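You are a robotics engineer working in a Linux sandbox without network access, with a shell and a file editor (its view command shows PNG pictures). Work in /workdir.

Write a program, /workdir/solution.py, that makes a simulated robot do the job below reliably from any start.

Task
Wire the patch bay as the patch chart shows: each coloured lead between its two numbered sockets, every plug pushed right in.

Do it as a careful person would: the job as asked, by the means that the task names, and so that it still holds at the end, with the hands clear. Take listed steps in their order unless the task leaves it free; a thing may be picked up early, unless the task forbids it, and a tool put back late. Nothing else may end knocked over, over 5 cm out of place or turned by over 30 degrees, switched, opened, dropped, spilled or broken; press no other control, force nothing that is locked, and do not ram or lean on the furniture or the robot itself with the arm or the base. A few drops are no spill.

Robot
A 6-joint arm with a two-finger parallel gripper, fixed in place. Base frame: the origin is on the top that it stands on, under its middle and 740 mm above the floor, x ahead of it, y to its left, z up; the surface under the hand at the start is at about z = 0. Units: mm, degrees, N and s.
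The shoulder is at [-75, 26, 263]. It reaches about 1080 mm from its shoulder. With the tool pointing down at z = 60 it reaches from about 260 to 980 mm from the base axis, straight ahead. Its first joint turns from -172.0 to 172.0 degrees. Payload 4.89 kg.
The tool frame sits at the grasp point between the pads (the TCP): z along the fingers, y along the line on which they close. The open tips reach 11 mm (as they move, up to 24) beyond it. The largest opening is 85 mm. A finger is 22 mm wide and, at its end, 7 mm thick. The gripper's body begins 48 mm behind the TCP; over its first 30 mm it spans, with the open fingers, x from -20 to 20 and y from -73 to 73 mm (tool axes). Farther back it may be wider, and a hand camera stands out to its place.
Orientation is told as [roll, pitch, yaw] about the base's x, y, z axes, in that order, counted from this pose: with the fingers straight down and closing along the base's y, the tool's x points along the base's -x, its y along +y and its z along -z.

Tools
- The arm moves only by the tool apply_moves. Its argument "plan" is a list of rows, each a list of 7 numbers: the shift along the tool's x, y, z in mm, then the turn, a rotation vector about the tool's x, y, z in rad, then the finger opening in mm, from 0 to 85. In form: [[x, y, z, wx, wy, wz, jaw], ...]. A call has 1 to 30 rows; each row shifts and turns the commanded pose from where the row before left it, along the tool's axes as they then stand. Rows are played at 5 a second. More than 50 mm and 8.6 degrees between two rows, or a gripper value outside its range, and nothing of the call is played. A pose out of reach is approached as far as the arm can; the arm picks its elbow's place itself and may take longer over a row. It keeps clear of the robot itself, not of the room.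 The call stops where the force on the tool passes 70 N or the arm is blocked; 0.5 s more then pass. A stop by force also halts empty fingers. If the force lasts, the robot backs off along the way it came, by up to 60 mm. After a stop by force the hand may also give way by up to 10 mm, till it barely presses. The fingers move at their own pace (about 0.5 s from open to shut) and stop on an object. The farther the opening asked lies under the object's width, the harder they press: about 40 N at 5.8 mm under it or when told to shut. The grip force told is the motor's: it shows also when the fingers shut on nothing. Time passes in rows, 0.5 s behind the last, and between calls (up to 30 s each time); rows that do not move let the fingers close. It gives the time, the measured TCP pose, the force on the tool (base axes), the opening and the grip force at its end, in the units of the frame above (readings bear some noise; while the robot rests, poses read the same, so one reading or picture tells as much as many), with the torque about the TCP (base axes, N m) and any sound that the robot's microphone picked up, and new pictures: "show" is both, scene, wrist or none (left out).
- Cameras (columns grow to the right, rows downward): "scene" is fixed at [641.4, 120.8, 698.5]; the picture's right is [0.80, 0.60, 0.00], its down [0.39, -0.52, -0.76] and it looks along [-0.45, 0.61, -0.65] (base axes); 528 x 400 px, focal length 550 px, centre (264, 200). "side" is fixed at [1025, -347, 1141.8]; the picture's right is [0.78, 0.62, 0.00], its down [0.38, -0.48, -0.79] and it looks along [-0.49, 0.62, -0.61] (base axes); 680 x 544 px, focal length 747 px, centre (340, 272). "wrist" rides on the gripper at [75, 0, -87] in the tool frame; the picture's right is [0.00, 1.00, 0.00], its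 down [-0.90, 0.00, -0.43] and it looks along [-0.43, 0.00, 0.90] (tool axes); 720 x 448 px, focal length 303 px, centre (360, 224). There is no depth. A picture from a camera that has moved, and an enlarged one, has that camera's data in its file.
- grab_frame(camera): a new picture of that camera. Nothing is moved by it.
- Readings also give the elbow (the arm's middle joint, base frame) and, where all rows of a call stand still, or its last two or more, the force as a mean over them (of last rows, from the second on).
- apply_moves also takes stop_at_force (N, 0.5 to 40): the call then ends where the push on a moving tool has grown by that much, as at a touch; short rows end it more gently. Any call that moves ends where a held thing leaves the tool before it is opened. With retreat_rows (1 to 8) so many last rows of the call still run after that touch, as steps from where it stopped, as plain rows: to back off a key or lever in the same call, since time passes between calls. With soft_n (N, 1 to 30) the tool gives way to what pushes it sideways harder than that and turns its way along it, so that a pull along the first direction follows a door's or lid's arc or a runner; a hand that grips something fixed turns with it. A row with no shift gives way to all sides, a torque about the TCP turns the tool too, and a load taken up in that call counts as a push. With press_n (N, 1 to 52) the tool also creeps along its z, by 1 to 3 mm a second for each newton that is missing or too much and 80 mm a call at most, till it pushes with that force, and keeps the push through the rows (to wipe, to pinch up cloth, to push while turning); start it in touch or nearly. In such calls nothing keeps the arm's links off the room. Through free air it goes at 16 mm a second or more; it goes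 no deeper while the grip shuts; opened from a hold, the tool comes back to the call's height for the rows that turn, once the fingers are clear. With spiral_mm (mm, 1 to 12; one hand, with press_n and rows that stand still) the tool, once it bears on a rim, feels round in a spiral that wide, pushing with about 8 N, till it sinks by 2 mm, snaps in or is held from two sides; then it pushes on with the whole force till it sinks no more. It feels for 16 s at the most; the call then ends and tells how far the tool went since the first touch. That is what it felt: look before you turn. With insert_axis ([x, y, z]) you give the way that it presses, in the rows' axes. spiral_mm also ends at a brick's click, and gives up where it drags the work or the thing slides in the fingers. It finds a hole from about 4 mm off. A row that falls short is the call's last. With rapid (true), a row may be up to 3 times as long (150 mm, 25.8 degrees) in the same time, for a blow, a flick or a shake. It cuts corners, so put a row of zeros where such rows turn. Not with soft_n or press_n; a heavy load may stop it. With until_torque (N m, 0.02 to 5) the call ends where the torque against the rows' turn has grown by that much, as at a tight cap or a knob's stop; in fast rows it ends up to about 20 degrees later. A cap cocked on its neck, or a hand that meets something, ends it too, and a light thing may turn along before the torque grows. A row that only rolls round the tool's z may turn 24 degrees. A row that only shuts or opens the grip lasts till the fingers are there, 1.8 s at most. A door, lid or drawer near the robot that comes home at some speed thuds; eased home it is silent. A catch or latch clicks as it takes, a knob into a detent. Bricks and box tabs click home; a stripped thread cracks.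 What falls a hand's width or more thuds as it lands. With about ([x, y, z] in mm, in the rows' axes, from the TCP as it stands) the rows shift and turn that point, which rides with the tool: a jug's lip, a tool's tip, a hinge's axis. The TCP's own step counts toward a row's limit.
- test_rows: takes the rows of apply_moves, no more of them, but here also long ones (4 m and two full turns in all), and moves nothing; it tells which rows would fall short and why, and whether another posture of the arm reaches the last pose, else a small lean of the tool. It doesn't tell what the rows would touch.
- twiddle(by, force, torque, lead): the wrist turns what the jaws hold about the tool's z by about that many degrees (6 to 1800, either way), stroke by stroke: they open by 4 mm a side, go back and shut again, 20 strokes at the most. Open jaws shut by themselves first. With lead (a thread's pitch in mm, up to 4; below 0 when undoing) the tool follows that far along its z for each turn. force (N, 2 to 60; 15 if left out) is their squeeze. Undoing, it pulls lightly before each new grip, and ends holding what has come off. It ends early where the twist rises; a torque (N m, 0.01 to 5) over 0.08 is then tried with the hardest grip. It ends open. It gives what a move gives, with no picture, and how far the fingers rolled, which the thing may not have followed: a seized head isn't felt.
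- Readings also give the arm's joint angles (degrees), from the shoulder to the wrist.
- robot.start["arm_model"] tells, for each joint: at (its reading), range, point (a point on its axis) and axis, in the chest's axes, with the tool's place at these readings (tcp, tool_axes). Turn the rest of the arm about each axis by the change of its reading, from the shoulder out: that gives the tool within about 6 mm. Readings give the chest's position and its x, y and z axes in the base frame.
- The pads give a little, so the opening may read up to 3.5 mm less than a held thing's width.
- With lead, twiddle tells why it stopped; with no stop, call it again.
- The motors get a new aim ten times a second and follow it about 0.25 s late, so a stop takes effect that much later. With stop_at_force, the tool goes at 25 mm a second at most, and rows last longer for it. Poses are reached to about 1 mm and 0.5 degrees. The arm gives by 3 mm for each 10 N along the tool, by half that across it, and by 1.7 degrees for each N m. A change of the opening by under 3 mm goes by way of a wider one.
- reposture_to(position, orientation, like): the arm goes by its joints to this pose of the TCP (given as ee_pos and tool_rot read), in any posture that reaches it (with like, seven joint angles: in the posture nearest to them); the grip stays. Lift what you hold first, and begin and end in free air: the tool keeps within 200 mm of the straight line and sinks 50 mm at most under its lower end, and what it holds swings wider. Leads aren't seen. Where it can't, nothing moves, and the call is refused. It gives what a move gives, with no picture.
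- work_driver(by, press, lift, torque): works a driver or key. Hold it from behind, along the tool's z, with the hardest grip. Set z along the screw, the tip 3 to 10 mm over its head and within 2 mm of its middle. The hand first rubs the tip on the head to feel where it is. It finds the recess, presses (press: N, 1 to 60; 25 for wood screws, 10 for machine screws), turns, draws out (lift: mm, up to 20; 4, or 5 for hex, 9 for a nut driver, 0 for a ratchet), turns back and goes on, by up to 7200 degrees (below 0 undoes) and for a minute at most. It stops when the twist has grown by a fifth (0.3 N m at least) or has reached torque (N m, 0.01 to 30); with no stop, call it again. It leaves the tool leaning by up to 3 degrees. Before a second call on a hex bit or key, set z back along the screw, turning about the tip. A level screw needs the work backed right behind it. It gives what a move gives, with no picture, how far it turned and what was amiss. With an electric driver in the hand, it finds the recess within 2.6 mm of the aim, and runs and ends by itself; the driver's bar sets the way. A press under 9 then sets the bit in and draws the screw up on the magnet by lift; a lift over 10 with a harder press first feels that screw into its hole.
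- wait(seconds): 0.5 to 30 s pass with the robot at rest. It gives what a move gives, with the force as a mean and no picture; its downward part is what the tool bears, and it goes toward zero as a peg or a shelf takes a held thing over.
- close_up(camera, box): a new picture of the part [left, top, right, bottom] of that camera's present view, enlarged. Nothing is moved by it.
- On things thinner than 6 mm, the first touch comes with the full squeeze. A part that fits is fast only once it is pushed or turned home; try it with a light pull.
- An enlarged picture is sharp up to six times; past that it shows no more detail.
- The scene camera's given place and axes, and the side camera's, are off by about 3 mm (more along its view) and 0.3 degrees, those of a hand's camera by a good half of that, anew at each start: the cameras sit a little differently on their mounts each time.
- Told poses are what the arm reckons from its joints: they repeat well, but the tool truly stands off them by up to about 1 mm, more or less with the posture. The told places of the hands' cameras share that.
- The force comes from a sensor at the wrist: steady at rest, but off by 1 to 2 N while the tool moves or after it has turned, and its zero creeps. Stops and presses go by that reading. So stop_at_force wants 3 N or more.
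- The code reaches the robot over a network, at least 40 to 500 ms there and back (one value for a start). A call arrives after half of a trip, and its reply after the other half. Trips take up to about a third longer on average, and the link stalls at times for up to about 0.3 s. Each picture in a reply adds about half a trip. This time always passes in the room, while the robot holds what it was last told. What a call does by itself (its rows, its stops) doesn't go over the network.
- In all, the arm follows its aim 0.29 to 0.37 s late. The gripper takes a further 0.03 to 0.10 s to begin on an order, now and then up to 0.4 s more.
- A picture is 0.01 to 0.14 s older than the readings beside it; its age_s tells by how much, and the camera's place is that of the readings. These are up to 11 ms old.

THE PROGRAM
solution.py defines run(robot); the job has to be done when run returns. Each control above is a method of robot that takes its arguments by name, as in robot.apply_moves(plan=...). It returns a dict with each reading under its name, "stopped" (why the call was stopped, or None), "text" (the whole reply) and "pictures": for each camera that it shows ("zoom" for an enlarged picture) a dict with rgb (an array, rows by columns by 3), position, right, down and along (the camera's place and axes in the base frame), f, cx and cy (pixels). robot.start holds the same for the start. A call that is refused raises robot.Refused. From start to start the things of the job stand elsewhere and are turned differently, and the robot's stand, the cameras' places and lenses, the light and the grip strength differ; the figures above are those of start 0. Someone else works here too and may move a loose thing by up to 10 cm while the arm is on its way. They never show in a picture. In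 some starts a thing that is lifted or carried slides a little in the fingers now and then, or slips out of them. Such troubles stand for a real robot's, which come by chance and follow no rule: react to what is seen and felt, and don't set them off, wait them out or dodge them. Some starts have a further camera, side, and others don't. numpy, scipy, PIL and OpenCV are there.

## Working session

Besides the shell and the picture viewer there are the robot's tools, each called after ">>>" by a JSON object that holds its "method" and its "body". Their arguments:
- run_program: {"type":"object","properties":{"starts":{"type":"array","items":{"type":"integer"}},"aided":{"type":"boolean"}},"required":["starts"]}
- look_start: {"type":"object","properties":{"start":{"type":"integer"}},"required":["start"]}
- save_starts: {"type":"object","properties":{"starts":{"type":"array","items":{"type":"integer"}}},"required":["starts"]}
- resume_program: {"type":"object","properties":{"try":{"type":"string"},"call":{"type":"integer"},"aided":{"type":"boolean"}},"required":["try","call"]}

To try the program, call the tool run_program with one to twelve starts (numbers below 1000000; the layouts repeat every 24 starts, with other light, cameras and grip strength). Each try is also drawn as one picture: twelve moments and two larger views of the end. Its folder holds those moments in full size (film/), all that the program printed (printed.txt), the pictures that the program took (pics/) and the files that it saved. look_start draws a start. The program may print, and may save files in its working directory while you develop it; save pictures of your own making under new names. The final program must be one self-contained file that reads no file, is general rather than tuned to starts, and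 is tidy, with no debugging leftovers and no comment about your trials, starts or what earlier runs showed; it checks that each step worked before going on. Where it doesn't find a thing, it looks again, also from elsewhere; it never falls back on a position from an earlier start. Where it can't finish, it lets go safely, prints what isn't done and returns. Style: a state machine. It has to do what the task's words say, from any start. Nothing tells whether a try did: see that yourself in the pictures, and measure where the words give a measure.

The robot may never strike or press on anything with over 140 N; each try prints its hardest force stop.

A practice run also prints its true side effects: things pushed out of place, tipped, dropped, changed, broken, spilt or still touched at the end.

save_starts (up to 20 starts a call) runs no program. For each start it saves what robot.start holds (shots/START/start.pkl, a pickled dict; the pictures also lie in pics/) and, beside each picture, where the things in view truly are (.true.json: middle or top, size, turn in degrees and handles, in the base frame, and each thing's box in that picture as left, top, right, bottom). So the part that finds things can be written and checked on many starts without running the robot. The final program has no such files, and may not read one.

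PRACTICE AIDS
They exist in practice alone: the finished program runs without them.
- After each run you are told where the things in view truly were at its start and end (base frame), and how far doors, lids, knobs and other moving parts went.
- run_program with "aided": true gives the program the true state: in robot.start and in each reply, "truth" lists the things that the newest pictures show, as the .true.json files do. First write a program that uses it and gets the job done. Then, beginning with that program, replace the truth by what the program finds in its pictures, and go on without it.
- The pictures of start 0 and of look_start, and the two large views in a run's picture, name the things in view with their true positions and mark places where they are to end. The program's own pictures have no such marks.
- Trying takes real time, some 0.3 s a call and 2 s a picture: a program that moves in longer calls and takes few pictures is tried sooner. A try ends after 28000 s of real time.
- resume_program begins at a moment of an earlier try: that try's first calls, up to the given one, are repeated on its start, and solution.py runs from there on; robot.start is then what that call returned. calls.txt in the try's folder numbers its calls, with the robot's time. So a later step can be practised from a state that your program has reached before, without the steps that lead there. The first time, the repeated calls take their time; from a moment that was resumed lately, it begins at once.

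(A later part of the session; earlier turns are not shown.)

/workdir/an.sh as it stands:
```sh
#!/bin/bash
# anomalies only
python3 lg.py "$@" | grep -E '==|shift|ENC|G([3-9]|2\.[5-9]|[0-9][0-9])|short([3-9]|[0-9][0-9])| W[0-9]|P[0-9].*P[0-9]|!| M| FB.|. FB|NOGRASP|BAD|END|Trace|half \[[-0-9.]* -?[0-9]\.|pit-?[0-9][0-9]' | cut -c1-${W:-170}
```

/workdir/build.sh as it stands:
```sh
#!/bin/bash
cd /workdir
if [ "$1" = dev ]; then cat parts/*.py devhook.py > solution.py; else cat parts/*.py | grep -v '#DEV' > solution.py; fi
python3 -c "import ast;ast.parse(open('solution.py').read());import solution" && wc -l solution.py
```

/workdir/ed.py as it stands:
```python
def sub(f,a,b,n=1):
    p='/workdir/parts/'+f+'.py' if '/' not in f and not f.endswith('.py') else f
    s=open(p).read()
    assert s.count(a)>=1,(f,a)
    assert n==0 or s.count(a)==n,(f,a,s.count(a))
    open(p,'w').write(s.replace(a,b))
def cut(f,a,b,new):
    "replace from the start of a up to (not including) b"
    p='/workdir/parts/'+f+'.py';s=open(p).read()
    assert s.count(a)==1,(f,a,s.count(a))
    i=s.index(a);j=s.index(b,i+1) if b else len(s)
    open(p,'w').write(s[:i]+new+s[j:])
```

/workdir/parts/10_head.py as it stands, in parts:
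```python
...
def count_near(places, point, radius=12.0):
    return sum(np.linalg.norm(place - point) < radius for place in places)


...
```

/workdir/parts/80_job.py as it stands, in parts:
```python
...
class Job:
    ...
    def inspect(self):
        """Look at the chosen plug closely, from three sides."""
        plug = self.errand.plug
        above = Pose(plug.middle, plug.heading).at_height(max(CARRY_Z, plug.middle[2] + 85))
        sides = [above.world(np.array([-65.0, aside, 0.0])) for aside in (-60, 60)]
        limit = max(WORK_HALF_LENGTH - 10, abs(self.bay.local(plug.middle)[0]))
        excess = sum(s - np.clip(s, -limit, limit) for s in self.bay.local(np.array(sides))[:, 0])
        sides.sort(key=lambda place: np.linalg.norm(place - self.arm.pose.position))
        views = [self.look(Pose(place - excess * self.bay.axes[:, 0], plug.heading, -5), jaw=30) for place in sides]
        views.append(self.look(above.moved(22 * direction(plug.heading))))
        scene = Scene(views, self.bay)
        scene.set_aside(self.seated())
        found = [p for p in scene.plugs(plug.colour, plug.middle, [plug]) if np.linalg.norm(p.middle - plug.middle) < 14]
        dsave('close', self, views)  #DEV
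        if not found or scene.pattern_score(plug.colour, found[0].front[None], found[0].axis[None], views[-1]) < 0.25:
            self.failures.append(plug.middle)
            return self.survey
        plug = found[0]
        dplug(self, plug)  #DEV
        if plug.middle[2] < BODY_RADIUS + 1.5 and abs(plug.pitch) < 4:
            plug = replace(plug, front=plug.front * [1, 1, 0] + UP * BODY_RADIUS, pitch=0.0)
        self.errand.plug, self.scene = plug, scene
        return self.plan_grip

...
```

```bash
cd /workdir && python3 - <<'EOF'
from ed import *
sub('80_job','if np.linalg.norm(p.middle - plug.middle) < 14]','if count_near([p.middle], plug.middle)]')
EOF
./build.sh dev; grep -B12 -A3 'put back' runs/019_start67/log.txt | cut -c1-150; grep -B14 -A8 'gauge2.* 10\.[0-9]*\] \|gauge2.* 9\.[0-9]*\] ' runs/019_start52/log.txt | cut -c1-150
```

```text
1799 solution.py
  saved d016_close
  plug w(-89,115 h33)
PLAN_GRIP t=411 cpu=45 call=130
  grasp 0.0 0 cost 0.03 open 25.0 [-17.5  -0.   17.5   0. ] 11220 
TAKE t=412 cpu=46 call=130
  down short 0.39 None [-0.1  0.4  0.2]
  width 14.5
LIFT t=419 cpu=46 call=134
APPROACH t=468 cpu=46 call=139
  gauge [-17.5   0.   17.9   0. ] [-17.1   1.   15.8  11.3] 0.88
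  saved d017_held
PUT_BACK t=484 cpu=46 call=144
  !!! put back 14.5 None
RELEASE t=526 cpu=46 call=148
SURVEY t=533 cpu=46 call=151
  track 1.0 [-0. -0.  0.] 0.01
```

>>> {"method": "run_program", "body": {"starts": [102,103,104,105,106,107,108,109,110,111,112,113]}}

```text
start 102: the program ran to its end; ended at 810 s after 497 calls; force stops 0; side effects: none; picture: runs/024_start102/film.png
truly, at the start (base frame, mm): green patch lead middle [299.0, -211.0, 3.0]; green patch plug middle [267.0, -105.0, 7.0], turned 6.0 degrees; green patch plug middle [308.0, -100.0, 7.0], turned 6.0 degrees; red patch lead middle [415.0, -220.0, 3.0]; red patch plug middle [363.0, -122.0, 7.0], turned 17.0 degrees; red patch plug middle [404.0, -109.0, 7.0], turned 17.0 degrees; white patch lead middle [487.0, -197.0, 3.0]; white patch plug middle [458.0, -90.0, 7.0], turned 4.0 degrees; white patch plug middle [500.0, -86.0, 7.0], turned 4.0 degrees; yellow patch lead middle [660.0, -208.0, 3.0]; yellow patch plug middle [639.0, -99.0, 7.0], turned 0.0 degrees; yellow patch plug middle [681.0, -99.0, 7.0], turned 0.0 degrees; orange patch lead middle [868.0, -112.0, 3.0]; orange patch plug middle [813.0, -16.0, 7.0], turned 19.0 degrees; orange patch plug middle [853.0, -2.0, 7.0], turned 19.0 degrees; blue patch lead middle [787.0, -297.0, 3.0]
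truly, at the end (base frame, mm): green patch lead middle [567.0, -139.0, 16.0]; green patch plug middle [538.0, -32.0, 30.0], turned 0.0 degrees; green patch plug middle [594.0, -32.0, 30.0], turned 0.0 degrees; red patch lead middle [427.0, -138.0, 16.0]; red patch plug middle [371.0, -33.0, 30.0], turned 1.0 degrees; red patch plug middle [482.0, -32.0, 30.0], turned 0.0 degrees; white patch lead middle [709.0, -138.0, 17.0]; white patch plug middle [679.0, -31.0, 30.0], turned 0.0 degrees; white patch plug middle [735.0, -31.0, 30.0], turned 0.0 degrees; yellow patch lead middle [468.0, -140.0, 19.0]; yellow patch plug middle [427.0, -32.0, 30.0], turned 0.0 degrees; yellow patch plug middle [511.0, -32.0, 30.0], turned 0.0 degrees; orange patch lead middle [594.0, -140.0, 19.0]; orange patch plug middle [567.0, -32.0, 30.0], turned 0.0 degrees; orange patch plug middle [623.0, -32.0, 30.0], turned 0.0 degrees; blue patch lead middle [426.0, -140.0, 18.0]
All leads are plugged in as the chart shows.

start 103: the program ran to its end; ended at 790 s after 459 calls; force stops 0; side effects: none; picture: runs/024_start103/film.png
truly, at the start (base frame, mm): green patch lead middle [269.0, -225.0, 3.0]; green patch plug middle [288.0, -115.0, 7.0], turned -20.0 degrees; green patch plug middle [327.0, -130.0, 7.0], turned -20.0 degrees; red patch lead middle [458.0, -215.0, 3.0]; red patch plug middle [410.0, -115.0, 7.0], turned 15.0 degrees; red patch plug middle [451.0, -104.0, 7.0], turned 15.0 degrees; white patch lead middle [545.0, -237.0, 3.0]; white patch plug middle [516.0, -130.0, 7.0], turned 4.0 degrees; white patch plug middle [558.0, -127.0, 7.0], turned 4.0 degrees; yellow patch lead middle [665.0, -231.0, 5.0]; yellow patch plug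 middle [646.0, -119.0, 7.0], turned 0.0 degrees; yellow patch plug middle [686.0, -124.0, 7.0], turned 0.0 degrees; orange patch lead middle [715.0, -233.0, 5.0]; orange patch plug middle [736.0, -128.0, 7.0], turned -22.0 degrees; orange patch plug middle [762.0, -132.0, 7.0], turned -15.0 degrees; blue patch lead middle [818.0, -251.0, 3.0]
truly, at the end (base frame, mm): green patch lead middle [590.0, -127.0, 22.0]; green patch plug middle [558.0, -20.0, 30.0], turned 1.0 degrees; green patch plug middle [614.0, -18.0, 30.0], turned 2.0 degrees; red patch lead middle [448.0, -128.0, 17.0]; red patch plug middle [391.0, -25.0, 30.0], turned 2.0 degrees; red patch plug middle [502.0, -21.0, 30.0], turned 2.0 degrees; white patch lead middle [729.0, -123.0, 16.0]; white patch plug middle [698.0, -16.0, 30.0], turned 2.0 degrees; white patch plug middle [754.0, -15.0, 30.0], turned 2.0 degrees; yellow patch lead middle [491.0, -128.0, 17.0]; yellow patch plug middle [446.0, -23.0, 30.0], turned 2.0 degrees; yellow patch plug middle [530.0, -20.0, 30.0], turned 1.0 degrees; orange patch lead middle [618.0, -121.0, 19.0]; orange patch plug middle [586.0, -19.0, 30.0], turned -179.0 degrees; orange patch plug middle [643.0, -18.0, 30.0], turned -178.0 degrees; blue patch lead middle [448.0, -131.0, 19.0]
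All leads are plugged in as the chart shows.

start 104: the program ran to its end; ended at 821 s after 522 calls; force stops 0; side effects: none; picture: runs/024_start104/film.png
truly, at the start (base frame, mm): green patch lead middle [277.0, -227.0, 3.0]; green patch plug middle [308.0, -120.0, 7.0], turned -27.0 degrees; green patch plug middle [345.0, -140.0, 7.0], turned -27.0 degrees; red patch lead middle [451.0, -210.0, 3.0]; red patch plug middle [408.0, -108.0, 7.0], turned 12.0 degrees; red patch plug middle [449.0, -99.0, 7.0], turned 12.0 degrees; white patch lead middle [549.0, -292.0, 3.0]; white patch plug middle [532.0, -182.0, 7.0], turned -2.0 degrees; white patch plug middle [574.0, -183.0, 7.0], turned -2.0 degrees; yellow patch lead middle [602.0, -205.0, 3.0]; yellow patch plug middle [594.0, -94.0, 7.0], turned -9.0 degrees; yellow patch plug middle [635.0, -100.0, 7.0], turned -9.0 degrees; orange patch lead middle [716.0, -226.0, 3.0]; orange patch plug middle [737.0, -117.0, 7.0], turned -22.0 degrees; orange patch plug middle [776.0, -132.0, 7.0], turned -22.0 degrees; blue patch lead middle [886.0, -221.0, 3.0]
truly, at the end (base frame, mm): green patch lead middle [636.0, -139.0, 17.0]; green patch plug middle [602.0, -33.0, 30.0], turned 3.0 degrees; green patch plug middle [658.0, -30.0, 30.0], turned 3.0 degrees; red patch lead middle [497.0, -144.0, 19.0]; red patch plug middle [434.0, -42.0, 30.0], turned 3.0 degrees; red patch plug middle [546.0, -36.0, 30.0], turned 3.0 degrees; white patch lead middle [775.0, -131.0, 16.0]; white patch plug middle [742.0, -25.0, 30.0], turned 3.0 degrees; white patch plug middle [798.0, -23.0, 30.0], turned 3.0 degrees; yellow patch lead middle [536.0, -143.0, 16.0]; yellow patch plug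 middle [490.0, -39.0, 30.0], turned 3.0 degrees; yellow patch plug middle [574.0, -34.0, 30.0], turned 3.0 degrees; orange patch lead middle [664.0, -137.0, 16.0]; orange patch plug middle [630.0, -31.0, 30.0], turned 2.0 degrees; orange patch plug middle [686.0, -28.0, 30.0], turned 4.0 degrees; blue patch lead middle [495.0, -147.0, 21.0]
All leads are plugged in as the chart shows.

start 105: the program ran to its end; ended at 763 s after 459 calls; force stops 0; side effects: none; picture: runs/024_start105/film.png
truly, at the start (base frame, mm): green patch lead middle [278.0, 436.0, 3.0]; green patch plug middle [168.0, 424.0, 7.0], turned 85.0 degrees; green patch plug middle [171.0, 466.0, 7.0], turned 85.0 degrees; red patch lead middle [237.0, 531.0, 3.0]; red patch plug middle [129.0, 506.0, 7.0], turned 92.0 degrees; red patch plug middle [127.0, 548.0, 7.0], turned 92.0 degrees; white patch lead middle [239.0, 661.0, 3.0]; white patch plug middle [132.0, 631.0, 7.0], turned 95.0 degrees; white patch plug middle [128.0, 673.0, 7.0], turned 95.0 degrees; yellow patch lead middle [231.0, 752.0, 3.0]; yellow patch plug middle [122.0, 735.0, 7.0], turned 88.0 degrees; yellow patch plug middle [123.0, 777.0, 7.0], turned 88.0 degrees; orange patch lead middle [266.0, 869.0, 3.0]; orange patch plug middle [159.0, 840.0, 7.0], turned 94.0 degrees; orange patch plug middle [156.0, 882.0, 7.0], turned 94.0 degrees; blue patch lead middle [178.0, 910.0, 3.0]
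truly, at the end (base frame, mm): green patch lead middle [170.0, 662.0, 19.0]; green patch plug middle [62.0, 640.0, 30.0], turned 88.0 degrees; green patch plug middle [63.0, 696.0, 30.0], turned 88.0 degrees; red patch lead middle [163.0, 525.0, 16.0]; red patch plug middle [56.0, 472.0, 30.0], turned 88.0 degrees; red patch plug middle [60.0, 584.0, 30.0], turned 88.0 degrees; white patch lead middle [175.0, 805.0, 16.0]; white patch plug middle [66.0, 780.0, 30.0], turned 88.0 degrees; white patch plug middle [69.0, 836.0, 30.0], turned 88.0 degrees; yellow patch lead middle [166.0, 566.0, 17.0]; yellow patch plug middle [58.0, 528.0, 30.0], turned 88.0 degrees; yellow patch plug middle [61.0, 612.0, 30.0], turned 88.0 degrees; orange patch lead middle [171.0, 693.0, 16.0]; orange patch plug middle [63.0, 668.0, 30.0], turned 87.0 degrees; orange patch plug middle [64.0, 724.0, 30.0], turned 89.0 degrees; blue patch lead middle [162.0, 545.0, 21.0]
All leads are plugged in as the chart shows.

start 106: the program ran to its end; ended at 851 s after 523 calls; force stops 0; side effects: none; picture: runs/024_start106/film.png
truly, at the start (base frame, mm): green patch lead middle [317.0, -204.0, 3.0]; green patch plug middle [298.0, -94.0, 7.0], turned -1.0 degrees; green patch plug middle [340.0, -95.0, 7.0], turned -1.0 degrees; red patch lead middle [476.0, -189.0, 3.0]; red patch plug middle [415.0, -96.0, 7.0], turned 23.0 degrees; red patch plug middle [453.0, -80.0, 7.0], turned 23.0 degrees; white patch lead middle [528.0, -225.0, 5.0]; white patch plug middle [520.0, -114.0, 7.0], turned -5.0 degrees; white patch plug middle [560.0, -119.0, 7.0], turned -7.0 degrees; yellow patch lead middle [630.0, -188.0, 3.0]; yellow patch plug middle [611.0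, -79.0, 7.0], turned -1.0 degrees; yellow patch plug middle [653.0, -79.0, 7.0], turned -1.0 degrees; orange patch lead middle [779.0, -244.0, 3.0]; orange patch plug middle [715.0, -152.0, 7.0], turned 24.0 degrees; orange patch plug middle [754.0, -135.0, 7.0], turned 24.0 degrees; blue patch lead middle [795.0, -191.0, 5.0]
truly, at the end (base frame, mm): green patch lead middle [605.0, -133.0, 18.0]; green patch plug middle [579.0, -25.0, 30.0], turned -1.0 degrees; green patch plug middle [635.0, -26.0, 30.0], turned -1.0 degrees; red patch lead middle [465.0, -129.0, 16.0]; red patch plug middle [412.0, -23.0, 30.0], turned -1.0 degrees; red patch plug middle [523.0, -25.0, 30.0], turned -1.0 degrees; white patch lead middle [745.0, -135.0, 17.0]; white patch plug middle [719.0, -27.0, 30.0], turned -1.0 degrees; white patch plug middle [775.0, -28.0, 30.0], turned -1.0 degrees; yellow patch lead middle [506.0, -131.0, 17.0]; yellow patch plug middle [467.0, -23.0, 30.0], turned -1.0 degrees; yellow patch plug middle [551.0, -24.0, 30.0], turned -1.0 degrees; orange patch lead middle [634.0, -133.0, 20.0]; orange patch plug middle [664.0, -26.0, 30.0], turned 180.0 degrees; orange patch plug middle [607.0, -25.0, 30.0], turned 178.0 degrees; blue patch lead middle [464.0, -131.0, 23.0]
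All leads are plugged in as the chart shows.

start 107: the program ran to its end; ended at 781 s after 462 calls; force stops 0; side effects: none; picture: runs/024_start107/film.png
truly, at the start (base frame, mm): green patch lead middle [191.0, 321.0, 3.0]; green patch plug middle [85.0, 355.0, 7.0], turned 61.0 degrees; green patch plug middle [105.0, 391.0, 7.0], turned 61.0 degrees; red patch lead middle [323.0, 557.0, 3.0]; red patch plug middle [214.0, 534.0, 7.0], turned 91.0 degrees; red patch plug middle [214.0, 576.0, 7.0], turned 91.0 degrees; white patch lead middle [292.0, 671.0, 3.0]; white patch plug middle [189.0, 629.0, 7.0], turned 101.0 degrees; white patch plug middle [180.0, 671.0, 7.0], turned 101.0 degrees; yellow patch lead middle [227.0, 731.0, 3.0]; yellow patch plug middle [116.0, 723.0, 7.0], turned 83.0 degrees; yellow patch plug middle [121.0, 765.0, 7.0], turned 83.0 degrees; orange patch lead middle [260.0, 803.0, 3.0]; orange patch plug middle [150.0, 819.0, 7.0], turned 71.0 degrees; orange patch plug middle [164.0, 859.0, 7.0], turned 71.0 degrees; blue patch lead middle [234.0, 929.0, 3.0]
truly, at the end (base frame, mm): green patch lead middle [148.0, 670.0, 20.0]; green patch plug middle [38.0, 656.0, 30.0], turned 83.0 degrees; green patch plug middle [44.0, 712.0, 30.0], turned 84.0 degrees; red patch lead middle [129.0, 533.0, 18.0]; red patch plug middle [18.0, 489.0, 30.0], turned 83.0 degrees; red patch plug middle [31.0, 601.0, 30.0], turned 84.0 degrees; white patch lead middle [164.0, 811.0, 16.0]; white patch plug middle [54.0, 795.0, 30.0], turned 83.0 degrees; white patch plug middle [60.0, 851.0, 30.0], turned 83.0 degrees; yellow patch lead middle [135.0, 574.0, 16.0]; yellow patch plug middle [24.0, 545.0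, 30.0], turned 83.0 degrees; yellow patch plug middle [34.0, 628.0, 30.0], turned 83.0 degrees; orange patch lead middle [151.0, 700.0, 16.0]; orange patch plug middle [41.0, 684.0, 30.0], turned 83.0 degrees; orange patch plug middle [47.0, 740.0, 30.0], turned 84.0 degrees; blue patch lead middle [132.0, 531.0, 20.0]
All leads are plugged in as the chart shows.

start 108: the program ran to its end; ended at 804 s after 474 calls; force stops 0; side effects: none; picture: runs/024_start108/film.png
truly, at the start (base frame, mm): green patch lead middle [348.0, -262.0, 3.0]; green patch plug middle [318.0, -155.0, 7.0], turned 5.0 degrees; green patch plug middle [360.0, -151.0, 7.0], turned 5.0 degrees; red patch lead middle [453.0, -223.0, 3.0]; red patch plug middle [424.0, -116.0, 7.0], turned 4.0 degrees; red patch plug middle [466.0, -113.0, 7.0], turned 4.0 degrees; white patch lead middle [570.0, -249.0, 3.0]; white patch plug middle [532.0, -143.0, 7.0], turned 11.0 degrees; white patch plug middle [574.0, -140.0, 7.0], turned 9.0 degrees; yellow patch lead middle [622.0, -290.0, 5.0]; yellow patch plug middle [627.0, -180.0, 7.0], turned -14.0 degrees; yellow patch plug middle [668.0, -187.0, 7.0], turned -16.0 degrees; orange patch lead middle [701.0, -209.0, 3.0]; orange patch plug middle [726.0, -100.0, 7.0], turned -24.0 degrees; orange patch plug middle [765.0, -118.0, 7.0], turned -24.0 degrees; blue patch lead middle [961.0, -197.0, 3.0]
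truly, at the end (base frame, mm): green patch lead middle [559.0, -141.0, 20.0]; green patch plug middle [539.0, -31.0, 30.0], turned -3.0 degrees; green patch plug middle [594.0, -34.0, 30.0], turned -3.0 degrees; red patch lead middle [421.0, -130.0, 16.0]; red patch plug middle [371.0, -21.0, 30.0], turned -3.0 degrees; red patch plug middle [483.0, -28.0, 30.0], turned -3.0 degrees; white patch lead middle [698.0, -148.0, 16.0]; white patch plug middle [678.0, -39.0, 30.0], turned -3.0 degrees; white patch plug middle [734.0, -42.0, 30.0], turned -3.0 degrees; yellow patch lead middle [460.0, -134.0, 17.0]; yellow patch plug middle [427.0, -25.0, 30.0], turned -3.0 degrees; yellow patch plug middle [510.0, -30.0, 30.0], turned -3.0 degrees; orange patch lead middle [588.0, -142.0, 17.0]; orange patch plug middle [566.0, -33.0, 30.0], turned -4.0 degrees; orange patch plug middle [623.0, -36.0, 30.0], turned -3.0 degrees; blue patch lead middle [419.0, -132.0, 20.0]
All leads are plugged in as the chart shows.

start 109: the program ran to its end; ended at 970 s after 480 calls; force stops 0; side effects: none; picture: runs/024_start109/film.png
truly, at the start (base frame, mm): green patch lead middle [129.0, 349.0, 3.0]; green patch plug middle [22.0, 320.0, 7.0], turned 94.0 degrees; green patch plug middle [19.0, 362.0, 7.0], turned 94.0 degrees; red patch lead middle [247.0, 453.0, 3.0]; red patch plug middle [136.0, 451.0, 7.0], turned 80.0 degrees; red patch plug middle [143.0, 493.0, 7.0], turned 80.0 degrees; white patch lead middle [284.0, 606.0, 3.0]; white patch plug middle [183.0, 560.0, 7.0], turned 104.0 degrees; white patch plug middle [173.0, 600.0, 7.0], turned 104.0 degrees; yellow patch lead middle [275.0, 745.0, 3.0]; yellow patch plug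 middle [183.0, 683.0, 7.0], turned 113.0 degrees; yellow patch plug middle [167.0, 721.0, 7.0], turned 113.0 degrees; orange patch lead middle [255.0, 813.0, 3.0]; orange patch plug middle [148.0, 782.0, 7.0], turned 95.0 degrees; orange patch plug middle [145.0, 824.0, 7.0], turned 95.0 degrees; blue patch lead middle [238.0, 923.0, 3.0]
truly, at the end (base frame, mm): green patch lead middle [168.0, 679.0, 18.0]; green patch plug middle [61.0, 650.0, 30.0], turned 91.0 degrees; green patch plug middle [60.0, 706.0, 30.0], turned 91.0 degrees; red patch lead middle [168.0, 540.0, 16.0]; red patch plug middle [64.0, 482.0, 30.0], turned 91.0 degrees; red patch plug middle [62.0, 594.0, 30.0], turned 92.0 degrees; white patch lead middle [165.0, 819.0, 17.0]; white patch plug middle [58.0, 790.0, 30.0], turned 91.0 degrees; white patch plug middle [56.0, 845.0, 30.0], turned 91.0 degrees; yellow patch lead middle [169.0, 581.0, 17.0]; yellow patch plug middle [63.0, 537.0, 30.0], turned 91.0 degrees; yellow patch plug middle [61.0, 621.0, 30.0], turned 91.0 degrees; orange patch lead middle [167.0, 708.0, 16.0]; orange patch plug middle [60.0, 677.0, 30.0], turned 91.0 degrees; orange patch plug middle [59.0, 734.0, 30.0], turned 91.0 degrees; blue patch lead middle [171.0, 538.0, 19.0]
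All leads are plugged in as the chart shows.

start 110: the program ran to its end; ended at 798 s after 482 calls; force stops 0; side effects: none; picture: runs/024_start110/film.png
truly, at the start (base frame, mm): green patch lead middle [254.0, 312.0, 3.0]; green patch plug middle [143.0, 305.0, 7.0], turned 83.0 degrees; green patch plug middle [149.0, 346.0, 7.0], turned 83.0 degrees; red patch lead middle [324.0, 470.0, 3.0]; red patch plug middle [217.0, 440.0, 7.0], turned 95.0 degrees; red patch plug middle [214.0, 482.0, 7.0], turned 95.0 degrees; white patch lead middle [266.0, 557.0, 5.0]; white patch plug middle [157.0, 532.0, 7.0], turned 94.0 degrees; white patch plug middle [157.0, 574.0, 7.0], turned 92.0 degrees; yellow patch lead middle [242.0, 604.0, 5.0]; yellow patch plug middle [136.0, 623.0, 7.0], turned 69.0 degrees; yellow patch plug middle [141.0, 653.0, 7.0], turned 73.0 degrees; orange patch lead middle [235.0, 682.0, 3.0]; orange patch plug middle [126.0, 704.0, 7.0], turned 68.0 degrees; orange patch plug middle [142.0, 743.0, 7.0], turned 68.0 degrees; blue patch lead middle [269.0, 824.0, 3.0]
truly, at the end (base frame, mm): green patch lead middle [154.0, 571.0, 20.0]; green patch plug middle [49.0, 535.0, 30.0], turned 95.0 degrees; green patch plug middle [43.0, 590.0, 30.0], turned 95.0 degrees; red patch lead middle [164.0, 432.0, 17.0]; red patch plug middle [65.0, 368.0, 30.0], turned 96.0 degrees; red patch plug middle [54.0, 479.0, 30.0], turned 96.0 degrees; white patch lead middle [140.0, 712.0, 17.0]; white patch plug middle [35.0, 674.0, 30.0], turned 95.0 degrees; white patch plug middle [30.0, 730.0, 30.0], turned 95.0 degrees; yellow patch lead middle [162.0, 475.0, 17.0]; yellow patch plug middle [59.0, 423.0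, 30.0], turned 95.0 degrees; yellow patch plug middle [51.0, 507.0, 30.0], turned 95.0 degrees; orange patch lead middle [150.0, 601.0, 17.0]; orange patch plug middle [46.0, 562.0, 30.0], turned 95.0 degrees; orange patch plug middle [41.0, 619.0, 30.0], turned 96.0 degrees; blue patch lead middle [167.0, 432.0, 20.0]
All leads are plugged in as the chart shows.

start 111: the program ran to its end; ended at 865 s after 530 calls; force stops 0; side effects: none; picture: runs/024_start111/film.png
truly, at the start (base frame, mm): green patch lead middle [123.0, 245.0, 3.0]; green patch plug middle [12.0, 249.0, 7.0], turned 77.0 degrees; green patch plug middle [21.0, 290.0, 7.0], turned 77.0 degrees; red patch lead middle [241.0, 402.0, 3.0]; red patch plug middle [131.0, 415.0, 7.0], turned 72.0 degrees; red patch plug middle [143.0, 455.0, 7.0], turned 72.0 degrees; white patch lead middle [292.0, 580.0, 5.0]; white patch plug middle [225.0, 489.0, 7.0], turned 130.0 degrees; white patch plug middle [176.0, 557.0, 7.0], turned 110.0 degrees; yellow patch lead middle [288.0, 615.0, 5.0]; yellow patch plug middle [175.0, 617.0, 7.0], turned 81.0 degrees; yellow patch plug middle [186.0, 648.0, 7.0], turned 84.0 degrees; orange patch lead middle [331.0, 703.0, 3.0]; orange patch plug middle [221.0, 688.0, 7.0], turned 87.0 degrees; orange patch plug middle [223.0, 730.0, 7.0], turned 87.0 degrees; blue patch lead middle [239.0, 773.0, 3.0]
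truly, at the end (base frame, mm): green patch lead middle [168.0, 601.0, 19.0]; green patch plug middle [62.0, 566.0, 30.0], turned 95.0 degrees; green patch plug middle [58.0, 622.0, 30.0], turned 94.0 degrees; red patch lead middle [176.0, 463.0, 16.0]; red patch plug middle [76.0, 399.0, 30.0], turned 95.0 degrees; red patch plug middle [67.0, 510.0, 30.0], turned 94.0 degrees; white patch lead middle [156.0, 742.0, 16.0]; white patch plug middle [51.0, 706.0, 30.0], turned 95.0 degrees; white patch plug middle [48.0, 762.0, 30.0], turned 95.0 degrees; yellow patch lead middle [168.0, 505.0, 22.0]; yellow patch plug middle [71.0, 455.0, 30.0], turned -85.0 degrees; yellow patch plug middle [64.0, 538.0, 30.0], turned -86.0 degrees; orange patch lead middle [165.0, 631.0, 16.0]; orange patch plug middle [60.0, 594.0, 30.0], turned 94.0 degrees; orange patch plug middle [56.0, 650.0, 30.0], turned 95.0 degrees; blue patch lead middle [179.0, 463.0, 24.0]
All leads are plugged in as the chart shows.

start 112: the program ran to its end; ended at 847 s after 501 calls; force stops 0; side effects: none; picture: runs/024_start112/film.png
truly, at the start (base frame, mm): green patch lead middle [258.0, 479.0, 5.0]; green patch plug middle [160.0, 422.0, 7.0], turned 111.0 degrees; green patch plug middle [151.0, 460.0, 7.0], turned 111.0 degrees; red patch lead middle [271.0, 528.0, 5.0]; red patch plug middle [161.0, 522.0, 7.0], turned 82.0 degrees; red patch plug middle [165.0, 563.0, 7.0], turned 81.0 degrees; white patch lead middle [276.0, 616.0, 3.0]; white patch plug middle [165.0, 626.0, 7.0], turned 74.0 degrees; white patch plug middle [177.0, 666.0, 7.0], turned 74.0 degrees; yellow patch lead middle [287.0, 750.0, 3.0]; yellow patch plug middle [176.0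, 740.0, 7.0], turned 84.0 degrees; yellow patch plug middle [181.0, 782.0, 7.0], turned 84.0 degrees; orange patch lead middle [278.0, 844.0, 3.0]; orange patch plug middle [168.0, 831.0, 7.0], turned 86.0 degrees; orange patch plug middle [171.0, 873.0, 7.0], turned 86.0 degrees; blue patch lead middle [274.0, 905.0, 3.0]
truly, at the end (base frame, mm): green patch lead middle [154.0, 769.0, 21.0]; green patch plug middle [43.0, 782.0, 30.0], turned -82.0 degrees; green patch plug middle [51.0, 727.0, 30.0], turned -82.0 degrees; red patch lead middle [172.0, 631.0, 18.0]; red patch plug middle [76.0, 560.0, 30.0], turned 98.0 degrees; red patch plug middle [60.0, 671.0, 30.0], turned 98.0 degrees; white patch lead middle [134.0, 909.0, 16.0]; white patch plug middle [31.0, 865.0, 30.0], turned 98.0 degrees; white patch plug middle [24.0, 921.0, 30.0], turned 98.0 degrees; yellow patch lead middle [167.0, 673.0, 16.0]; yellow patch plug middle [68.0, 616.0, 30.0], turned 98.0 degrees; yellow patch plug middle [55.0, 699.0, 30.0], turned 98.0 degrees; orange patch lead middle [150.0, 795.0, 16.0]; orange patch plug middle [47.0, 754.0, 30.0], turned 98.0 degrees; orange patch plug middle [40.0, 810.0, 30.0], turned 99.0 degrees; blue patch lead middle [175.0, 630.0, 20.0]
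All leads are plugged in as the chart shows.

start 113: the program ran to its end; ended at 736 s after 463 calls; force stops 0; side effects: none; picture: runs/024_start113/film.png
truly, at the start (base frame, mm): green patch lead middle [273.0, 364.0, 3.0]; green patch plug middle [170.0, 404.0, 7.0], turned 58.0 degrees; green patch plug middle [192.0, 440.0, 7.0], turned 58.0 degrees; red patch lead middle [278.0, 490.0, 3.0]; red patch plug middle [170.0, 517.0, 7.0], turned 65.0 degrees; red patch plug middle [188.0, 555.0, 7.0], turned 65.0 degrees; white patch lead middle [278.0, 649.0, 3.0]; white patch plug middle [175.0, 609.0, 7.0], turned 100.0 degrees; white patch plug middle [167.0, 650.0, 7.0], turned 100.0 degrees; yellow patch lead middle [276.0, 719.0, 3.0]; yellow patch plug middle [165.0, 709.0, 7.0], turned 84.0 degrees; yellow patch plug middle [169.0, 751.0, 7.0], turned 84.0 degrees; orange patch lead middle [278.0, 840.0, 3.0]; orange patch plug middle [178.0, 793.0, 7.0], turned 104.0 degrees; orange patch plug middle [168.0, 834.0, 7.0], turned 104.0 degrees; blue patch lead middle [124.0, 929.0, 3.0]
truly, at the end (base frame, mm): green patch lead middle [155.0, 676.0, 18.0]; green patch plug middle [50.0, 640.0, 30.0], turned 95.0 degrees; green patch plug middle [45.0, 696.0, 30.0], turned 95.0 degrees; red patch lead middle [165.0, 536.0, 17.0]; red patch plug middle [64.0, 473.0, 30.0], turned 95.0 degrees; red patch plug middle [55.0, 585.0, 30.0], turned 96.0 degrees; white patch lead middle [143.0, 817.0, 16.0]; white patch plug middle [38.0, 780.0, 30.0], turned 95.0 degrees; white patch plug middle [34.0, 835.0, 30.0], turned 95.0 degrees; yellow patch lead middle [162.0, 576.0, 17.0]; yellow patch plug middle [59.0,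 528.0, 30.0], turned 94.0 degrees; yellow patch plug middle [52.0, 612.0, 30.0], turned 95.0 degrees; orange patch lead middle [153.0, 705.0, 16.0]; orange patch plug middle [48.0, 668.0, 30.0], turned 94.0 degrees; orange patch plug middle [43.0, 724.0, 30.0], turned 95.0 degrees; blue patch lead middle [167.0, 536.0, 19.0]
All leads are plugged in as the chart shows.
```

```bash
cd /workdir; ./an.sh runs/024*
```

```text
== runs/024_start102
c97 g(-245,67 h5) 9 T0>(-32,35 h13) d013 ! stop: stopped in row 5: the held thing left the tool; th ! put back 0.0 stopped in row 5: the held thing left the t
c370 y(20,194 h-90) 6 d043 G0.7 ! stop: stopped in row 4: the held thing left the tool; th
c497 END t=757 cpu=80
== runs/024_start103
c459 END t=702 cpu=69
== runs/024_start104
c100 w(-92,145 h-5 0.71) 12 T0>(200,35 h-13) d013 G2.6
c106 w(-73,145 h5) 14 T0>(108,35 h13) d014 G2.6
c112 w(-92,145 h-5 0.71) shift(-112,145 h-5 0.71) d015 G0.7 W7.5
c171 w(220,47 h-23) 14 d021 G7.7
c177 w(220,47 h-23) shift(200,35 h-13) d022 G0.3
c522 END t=754 cpu=78
== runs/024_start105
c244 b(271,-3 h-31) 2 T3>(-4,165 h-77) d029 G0.4 short3.19 snap
c459 END t=693 cpu=63
== runs/024_start106
c26 o(122,126 h25) shift(102,161 h25) d005
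c305 b(-13,188 h-88 p7) 4 d035 ! put back 14.0 None
c416 o(157,182 h-76) 10 d046 G1.5 short3.59 pit3 snap
c523 END t=821 cpu=85
== runs/024_start107
c462 END t=702 cpu=66
== runs/024_start108
c354 b(-17,198 h-91) 4 d041 pit2 half [-0.3 -1.5 -1.3] [1.5 2.2 -1.3]  pit4 snap
c474 END t=747 cpu=68
== runs/024_start109
c26 y(14,124 h22) shift(-21,124 h22) d005
c480 END t=818 cpu=82
== runs/024_start110
c26 w(-27,108 h-2) shift(-27,143 h-2) d005
c482 END t=755 cpu=89
== runs/024_start111
c69 w(78,66 h34 p-6) 12 d010 G3.7
c75 w(78,66 h34 p-6) shift(108,35 h13) d011 G0.8
c203 y(75,134,10 h-78) 3 T4>(9,208 h-92) d025 G1.7 short5.24
c530 END t=815 cpu=101
== runs/024_start112
c26 b(165,141 h-28) shift(110,176 h-28) d005 G0.6
c47 w(-90,116 h-25) 14 T0>(108,35 h13) d007 ! txt out of reach, approached as far as the arm can: row  ! txt out of reach, approached as far as the arm can: row  ! txt ou
c335 b(117,123 h-15) shift(97,123 h-15) d039 G0.6 W8.0
c501 END t=775 cpu=83
== runs/024_start113
c463 END t=696 cpu=71
```

```bash
cd /workdir; cp -r parts tmp/parts_v5; ls runs/024_start112 | grep -v '^d0'; grep -B3 -A1 'txt' runs/024_start112/log.txt | cut -c1-220; echo; grep -B14 -A1 'put back' runs/024_start106/log.txt | cut -c1-150; echo; grep -A16 'saved d025' runs/024_start111/log.txt | cut -c1-220; echo; grep -A32 'saved d041' runs/024_start108/log.txt | grep -v saved| cut -c1-150
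```

```text
calls.txt
film
film.png
log.txt
pics
printed.txt
solution.py
  width 14.4
LIFT t=109 cpu=21 call=57
APPROACH t=128 cpu=21 call=62
  !!! txt  out of reach, approached as far as the arm can: row 2 (row 2: joint 3 at its end (1 is at the shoulder); short by 5.0 mm and 2.0 degrees)
  !!! txt  out of reach, approached as far as the arm can: row 2 (row 2: joint 3 at its end (1 is at the shoulder); short by 16.0 mm and 1.0 degrees)
  !!! txt  out of reach, approached as far as the arm can: row 8 (row 8: joint 3 at its end (1 is at the shoulder); short by 5.0 mm and 0.0 degrees)
  gauge [-17.5   0.   18.1   0. ] [-17.5  -0.2  18.4  -1. ] 0.79
  saved d008_held
LINE_UP t=135 cpu=22 call=67
  !!! txt  out of reach, approached as far as the arm can: row 6 (row 6: joint 3 at its end (1 is at the shoulder); short by 4.0 mm and 1.0 degrees)
  touch [179.9  -0.5  41.5] [-0.6 -1.4  0. ]
--
PUSH t=146 cpu=22 call=73
  push 3.0 [  0.5 -28.9  -0.6] [-4.8  9.  -2.2] snap None
RELEASE t=149 cpu=22 call=75
  !!! txt  out of reach, approached as far as the arm can: row 2 (row 2: joint 3 at its end (1 is at the shoulder); short by 15.0 mm and 0.0 degrees)
SURVEY t=151 cpu=22 call=78

  errand ('b(-13,188 h-88 p7)', 4, None, None)
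INSPECT t=477 cpu=58 call=305
  saved d035_close
  plug b(-13,187 h-87)
PLAN_GRIP t=482 cpu=59 call=311
  grasp 0.0 0 cost 0.03 open 25.0 [-17.5   0.   17.5   0. ] 279 
TAKE t=482 cpu=59 call=311
  down short 0.29 None [0.2 0.2 1.1]
  width 14.4
LIFT t=485 cpu=59 call=315
APPROACH t=491 cpu=59 call=317
  gauge [-17.5   0.   17.8   0. ] [-18.9   0.4  16.4  30.4] 0.91
  saved d036_held
PUT_BACK t=502 cpu=60 call=322
  !!! put back 14.0 None
RELEASE t=510 cpu=60 call=325

  saved d025_close
  plug y(76,132,10 h-78 p5)
PLAN_GRIP t=321 cpu=51 call=209
  grasp 4.75 0 cost 1.69 open 19.0 [-14.5   0.   20.8   0. ] 7507 
TAKE t=321 cpu=52 call=209
  down short 5.24 stopped in row 9: the force on the tool changed by as much a [ 0.8  0.2 -1.8]
SURVEY t=325 cpu=52 call=215
  track 1.0 [-0.1  0.   0. ] 0.04

  saved d026_survey
   r5:0.0 r1:0.0 o(136,174 h-8) o(95,168 h-8) y(57,101 h-42) y(75,133,11 h-77) g(-285,-62 h-17) g(-325,-74 h-19 0.72) b(260,115 h-32) b(225,92 h-37) w14:-0.0 w12:-0.0 
CHOOSE t=339 cpu=56 call=221
  plan y3.2 b1.0 o1.2 g2.0
  errand ('y(57,101 h-42)', 3, None, 'T4>(9,208 h-92)')
INSPECT t=340 cpu=56 call=221
  saved d027_close
  plug y(58,99 h-42)

  plug b(-18,197 h-90)
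PLAN_GRIP t=559 cpu=56 call=360
  grasp 0.0 0 cost 0.03 open 25.0 [-17.5   0.   17.5   0. ] 203 
TAKE t=559 cpu=57 call=360
  down short 0.39 None [-0.2 -0.3 -0.1]
  width 14.4
LIFT t=566 cpu=57 call=364
APPROACH t=572 cpu=57 call=366
  gauge [-17.5   0.   17.8   0. ] [-18.    0.   17.3   1.3] 0.79
LINE_UP t=583 cpu=57 call=371
  touch [-97.7   0.2  40.1] [-0.3 -0.2  0. ]
  gauge2 [-18.4   0.3  17.6   1.6] 0.79
INSERT t=591 cpu=59 call=375
  before [-0.2  2.8  0.8]
  before [ 0.2  2.9 -0.5]
  half [-0.3 -1.5 -1.3] [ 1.5  2.2 -1.3] stopped in row 7: the force on the tool changed by as much a
APPROACH t=599 cpu=59 call=379
  gauge [-18.4   0.3  17.6   1.6] [-18.6   0.1  16.8   4.5] 0.91
LINE_UP t=609 cpu=60 call=385
  touch [-97.7  -0.2  41. ] [0.  0.1 0. ]
  gauge2 [-18.2   0.1  16.8   4.4] 0.91
INSERT t=616 cpu=61 call=389
  before [-0.5  3.4 -0. ]
  half [  0.3 -12.8  -0.5] [-0.8  2.7 -3.1] None
PUSH t=624 cpu=61 call=392
  push 3.0 [  0.1 -29.7  -0.6] [-0.3 12.6 -1.2] snap None
RELEASE t=629 cpu=61 call=394
SURVEY t=632 cpu=61 call=397
```

View /workdir/runs/024_start112/film.png

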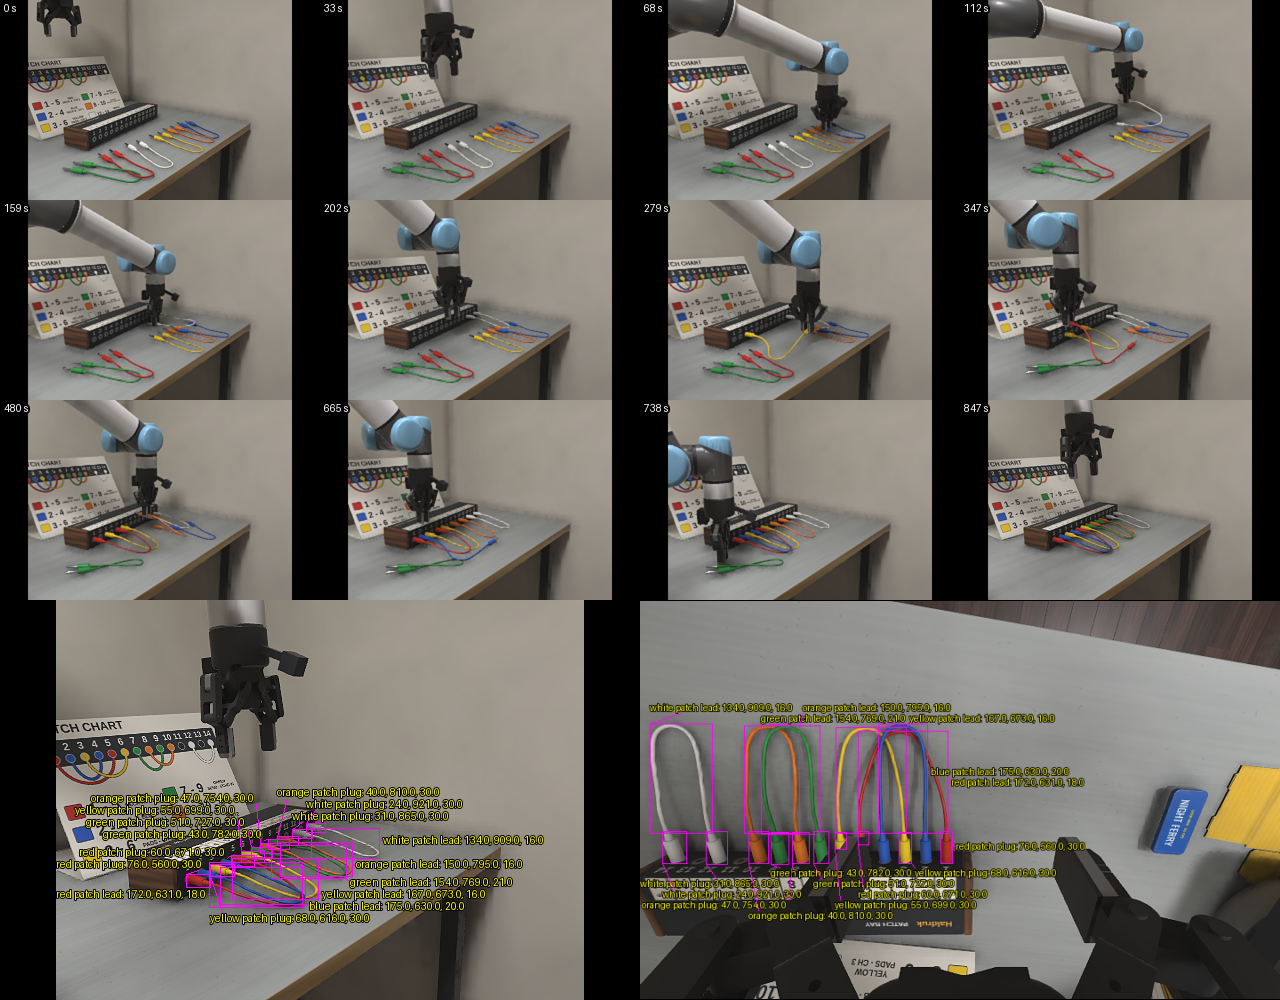

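```bash
cd /workdir && cat parts/60_held.py parts/40_chart.py; ls shots
```

```text
# ---------------------------------------------------------------- the plug in the fingers

def held_plug(colour, hand, seat):
    """The plug in a level-jawed hand. seat: the body's front in the tool frame (3), and its pitch there."""
    return Plug(colour, hand.world(seat[:3]), hand.heading, hand.pitch + seat[3])


def own_colour(view, colour):
    """A layer that is higher on a plug of this colour than on the fingers and the bay, in shade too."""
    rgb = cv2.GaussianBlur(view.balanced, (0, 0), 1.2)
    if colour == "white":
        return 1.5 * np.log(rgb.min(2) + 40)
    pure = cv2.cvtColor(np.float32([[[np.mean(HUES[colour]) % 360, 1, 1]]]), cv2.COLOR_HSV2RGB)[0, 0]
    return 4 * (rgb @ unit(pure - pure.mean())) / (rgb.max(2) + 100)


def held_outline(plug, view):
    """Like plug_outline, without what the pads cover and with the pin."""
    points, outward = plug_outline(plug, view, (-3, -1))
    pin = [(t, side * PIN_RADIUS, 0, 0, side, 0) for side in (-1, 1) for t in (21, 24, 27)]
    pin += [(PIN_RIM, y, np.sqrt(PIN_RADIUS ** 2 - y * y), *unit(np.array([1, 0.35 * y, 1]))) for y in np.linspace(-2, 2, 9)]
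    return np.hsplit(np.concatenate([np.c_[points, outward], pin]), 2)


def gauge_seat(over_top, view, colour, seat, touching=None):
    """Measure how a plug sits in the fingers. Returns the seat and the share of its outline that was found.

    The pin stands out in the view over the bay's dark top, the body in the one before its face.
    touching is the bay, if the pin rests on its face in the latter.
    """
    def outline(x):
        plug = held_plug(colour, view.hand, x)
        return plug.front, plug.seen_from(view), *held_outline(plug, view)

    def misses(x):
        plug = held_plug(colour, view.hand, x)
        edges = ((view.project(plug.front + points @ plug.seen_from(view)) - pixels) * normals).sum(1) + x[4]
        return np.r_[edges[seen], [touching.local(plug.point(PIN_LENGTH))[1]] * 12 if touching else []]

    body, pin = np.minimum(own_colour(over_top, colour), own_colour(view, colour)), own_colour(over_top, "white")
    ray = unit(seat[:3] - view.hand.local(view.position))
    shifts = lattice(np.arange(-11, 11, 0.5), np.arange(-2, 2.1, 0.5), [-4, 0, 4]).reshape(-1, 3)
    shifts = shifts @ np.array([np.cross(ray, [0, 1, 0]), [0, 1, 0], ray])
    best = (-np.inf, seat)
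    for pitch in np.arange(-27, 40, 1.0):
        front, basis, points, outward = outline(np.r_[seat[:3], pitch])
        world = front + points @ basis + (shifts @ view.hand.axes.T)[:, None]
        scores = -0.002 * abs(pitch - seat[3])
        for layer, part in ((body, points[:, 0] <= 0), (pin, points[:, 0] > 0)):
            inner, outer = (view.at(layer, world[:, part] + side * outward[part] @ basis) for side in (-0.5, 0.5))
            scores = scores + np.tanh(3 * (inner - outer)).mean(1)
        if scores.max() > best[0]:
            best = (scores.max(), np.r_[seat[:3] + shifts[scores.argmax()], pitch])

    x = np.r_[best[1], 0.0]  # the fifth unknown: by how many pixels blur swells the outline
    for reach in (1.2, 0.9):
        front, basis, points, outward = outline(x)
        lines, normals, _ = edge_lines(view, front + points @ basis, outward @ basis, reach)
        own = np.where(points[:, :1] > 0, view.sample(pin, lines), view.sample(body, lines))
        pixels, _ = strongest_edges(lines, -slope_along(own))
        seen = own[:, :20].max(1) - own[:, 21:].min(1) > 0.15
        x = robust_fit(misses, x, np.r_[seat, 0], [2, 2, 1, 10, 2], 0.9)
    return x[:4], float((abs(misses(x)[:seen.sum()]) < 2.5).sum() / len(seen))


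def find_ring(view, bay, number, pin):
    """The middle of a socket whose ring shows on both sides of a pin; None if it does not."""
    layer = np.log(cv2.GaussianBlur(view.grey, (0, 0), 1.5) + 10)
    angles = np.radians(np.r_[-55:56:10, 125:236:10])
    spokes = np.c_[np.cos(angles), 0 * angles, np.sin(angles)]
    centre = np.array([socket_s(number), 0, SOCKET_Z])
    for step in (0.5, 0.05):
        centres = centre + lattice(np.arange(-10, 11), [0], np.arange(-14, 15)).reshape(-1, 3) * step
        inner, outer = (view.at(layer, bay.world(centres[:, None] + (RING_RADIUS + side) * spokes)) for side in (-0.5, 0.5))
        beside = abs(centres[:, :1] + RING_RADIUS * spokes[:, 0] - bay.local(pin)[0]) > PIN_RADIUS + 0.7
        scores = (np.tanh(3 * (inner - outer)) * beside).sum(1) / beside.sum(1)
        centre = centres[scores.argmax()]
    return view.on_level(view.project(bay.world(centre)), SOCKET_Z) if scores.max() > 0.4 else None


# ---------------------------------------------------------------- the chart

def colour_spots(view):
    """Roundish patches of the chromatic lead colours, as rows of (column, row, radius)."""
    spots = []
    for shares in colour_shares(view.balanced).values():
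        mask = (cv2.resize(shares * view.clear, None, fx=2, fy=2) > 0.5).astype(np.uint8)
        depth = cv2.GaussianBlur(cv2.distanceTransform(mask, cv2.DIST_L2, 5), (0, 0), 1.5)
        peaks = (depth >= cv2.dilate(depth, np.ones((17, 17), np.uint8))) & (depth > 2)
        for u, v in cv2.connectedComponentsWithStats(cv2.dilate(peaks.astype(np.uint8), np.ones((7, 7), np.uint8)))[3][1:]:
            spots.append(((u + 0.5) / 2, (v + 0.5) / 2, depth[round(v), round(u)] / 2 + 1.0))
    return np.array(sorted(spots, key=lambda spot: -spot[2])[:90]).reshape(-1, 3)


def dot_rows(spots):
    """Sets of like-sized spots that lie on one line, the largest sets first."""
    rows = set()
    for a, b in itertools.combinations(spots, 2):
        size, along = (a[2] + b[2]) / 2, unit(b[:2] - a[:2])
        offsets = spots[:, :2] - (a[:2] + b[:2]) / 2
        on_line = (abs(offsets @ (along[::-1] * [1, -1])) < 0.45 * size) & (abs(offsets @ along) < 30 * size)
        members = np.flatnonzero(on_line & (abs(np.log(spots[:, 2] / size)) < 0.3))
        if len(members) >= 7:
            rows.add(tuple(members))
    return [spots[list(row)] for row in sorted(rows, key=len, reverse=True)[:12]]


def read_dot_row(view, dots, rightward):
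    """What each socket's dot shows (a colour or None), if these dots lie on the chart's dark band."""
    centre = dots[:, :2].mean(0)
    along = np.linalg.svd(dots[:, :2] - centre)[2][0]
    along = along * np.sign(along @ rightward)
    upward = along[::-1] * [1, -1]
    places = np.sort((dots[:, :2] - centre) @ along)
    spacing = np.median(np.diff(places))
    if spacing < 5:
        return None

    # The band ends where the strip above the dots, which holds the numbers, turns to paper.
    steps = np.linspace(-15, 15, 601) * spacing
    strip = view.sample(view.grey, centre + lattice(steps, np.linspace(0.3, 1.0, 12) * spacing) @ [along, upward])
    between = (steps > places[0]) & (steps < places[-1])
    ink = np.median(strip.min(1)[between])
    below = centre + lattice(steps[between], np.linspace(-2.5, -0.8, 12) * spacing) @ [along, upward]
    paper = np.percentile(view.sample(view.grey, below), 80)
    bright = steps[strip.min(1) > 0.6 * ink + 0.4 * paper]
    if paper < 1.5 * ink or not (bright < places[0]).any() or not (bright > places[-1]).any():
        return None
    left, right = bright[bright < places[0]].max(), bright[bright > places[-1]].min()

    # The dots divide the band evenly; the one unknown is how much the perspective skews that.
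    shares, skews = (np.arange(SOCKETS) + 0.5 + BAND_MARGIN) / (SOCKETS + 2 * BAND_MARGIN), np.exp(np.linspace(-0.5, 0.5, 201))
    layouts = left + (right - left) * shares / (shares + skews[:, None] * (1 - shares))
    misfit = abs(layouts[:, None, :] - places[:, None]).min(2).mean(1)
    if misfit.min() > 0.12 * spacing:
        return None
    patch = lattice([-0.1, 0, 0.1], [-0.1, 0, 0.1]).reshape(-1, 2) * spacing
    rgb = view.sample(view.balanced, centre + layouts[misfit.argmin(), :, None, None] * along + patch).mean(1)
    votes = {name: shares[0] for name, shares in colour_shares(rgb[None]).items()}
    votes["white"] = 0.6 * (rgb.min(1) > 0.55 * ink + 0.45 * paper)
    votes[None] = np.full(SOCKETS, 0.4)
    return [max(votes, key=lambda name: votes[name][k]) for k in range(SOCKETS)]


def read_chart(view, bay):
    """The two socket numbers of each colour, or None if the view does not show them beyond doubt."""
    rightward = (bay.axes[:, 0] @ view.axes)[:2]
    for dots in dot_rows(colour_spots(view)):
        shown = read_dot_row(view, dots, rightward)
        if shown and all(shown.count(colour) == 2 for colour in COLOURS):
            return {colour: [k + 1 for k in range(SOCKETS) if shown[k] == colour] for colour in COLOURS}
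    return None


0
1
10
11
12
13
14
15
16
17
18
19
2
20
21
22
23
24
25
26
27
28
29
3
30
31
4
5
6
7
8
9
```

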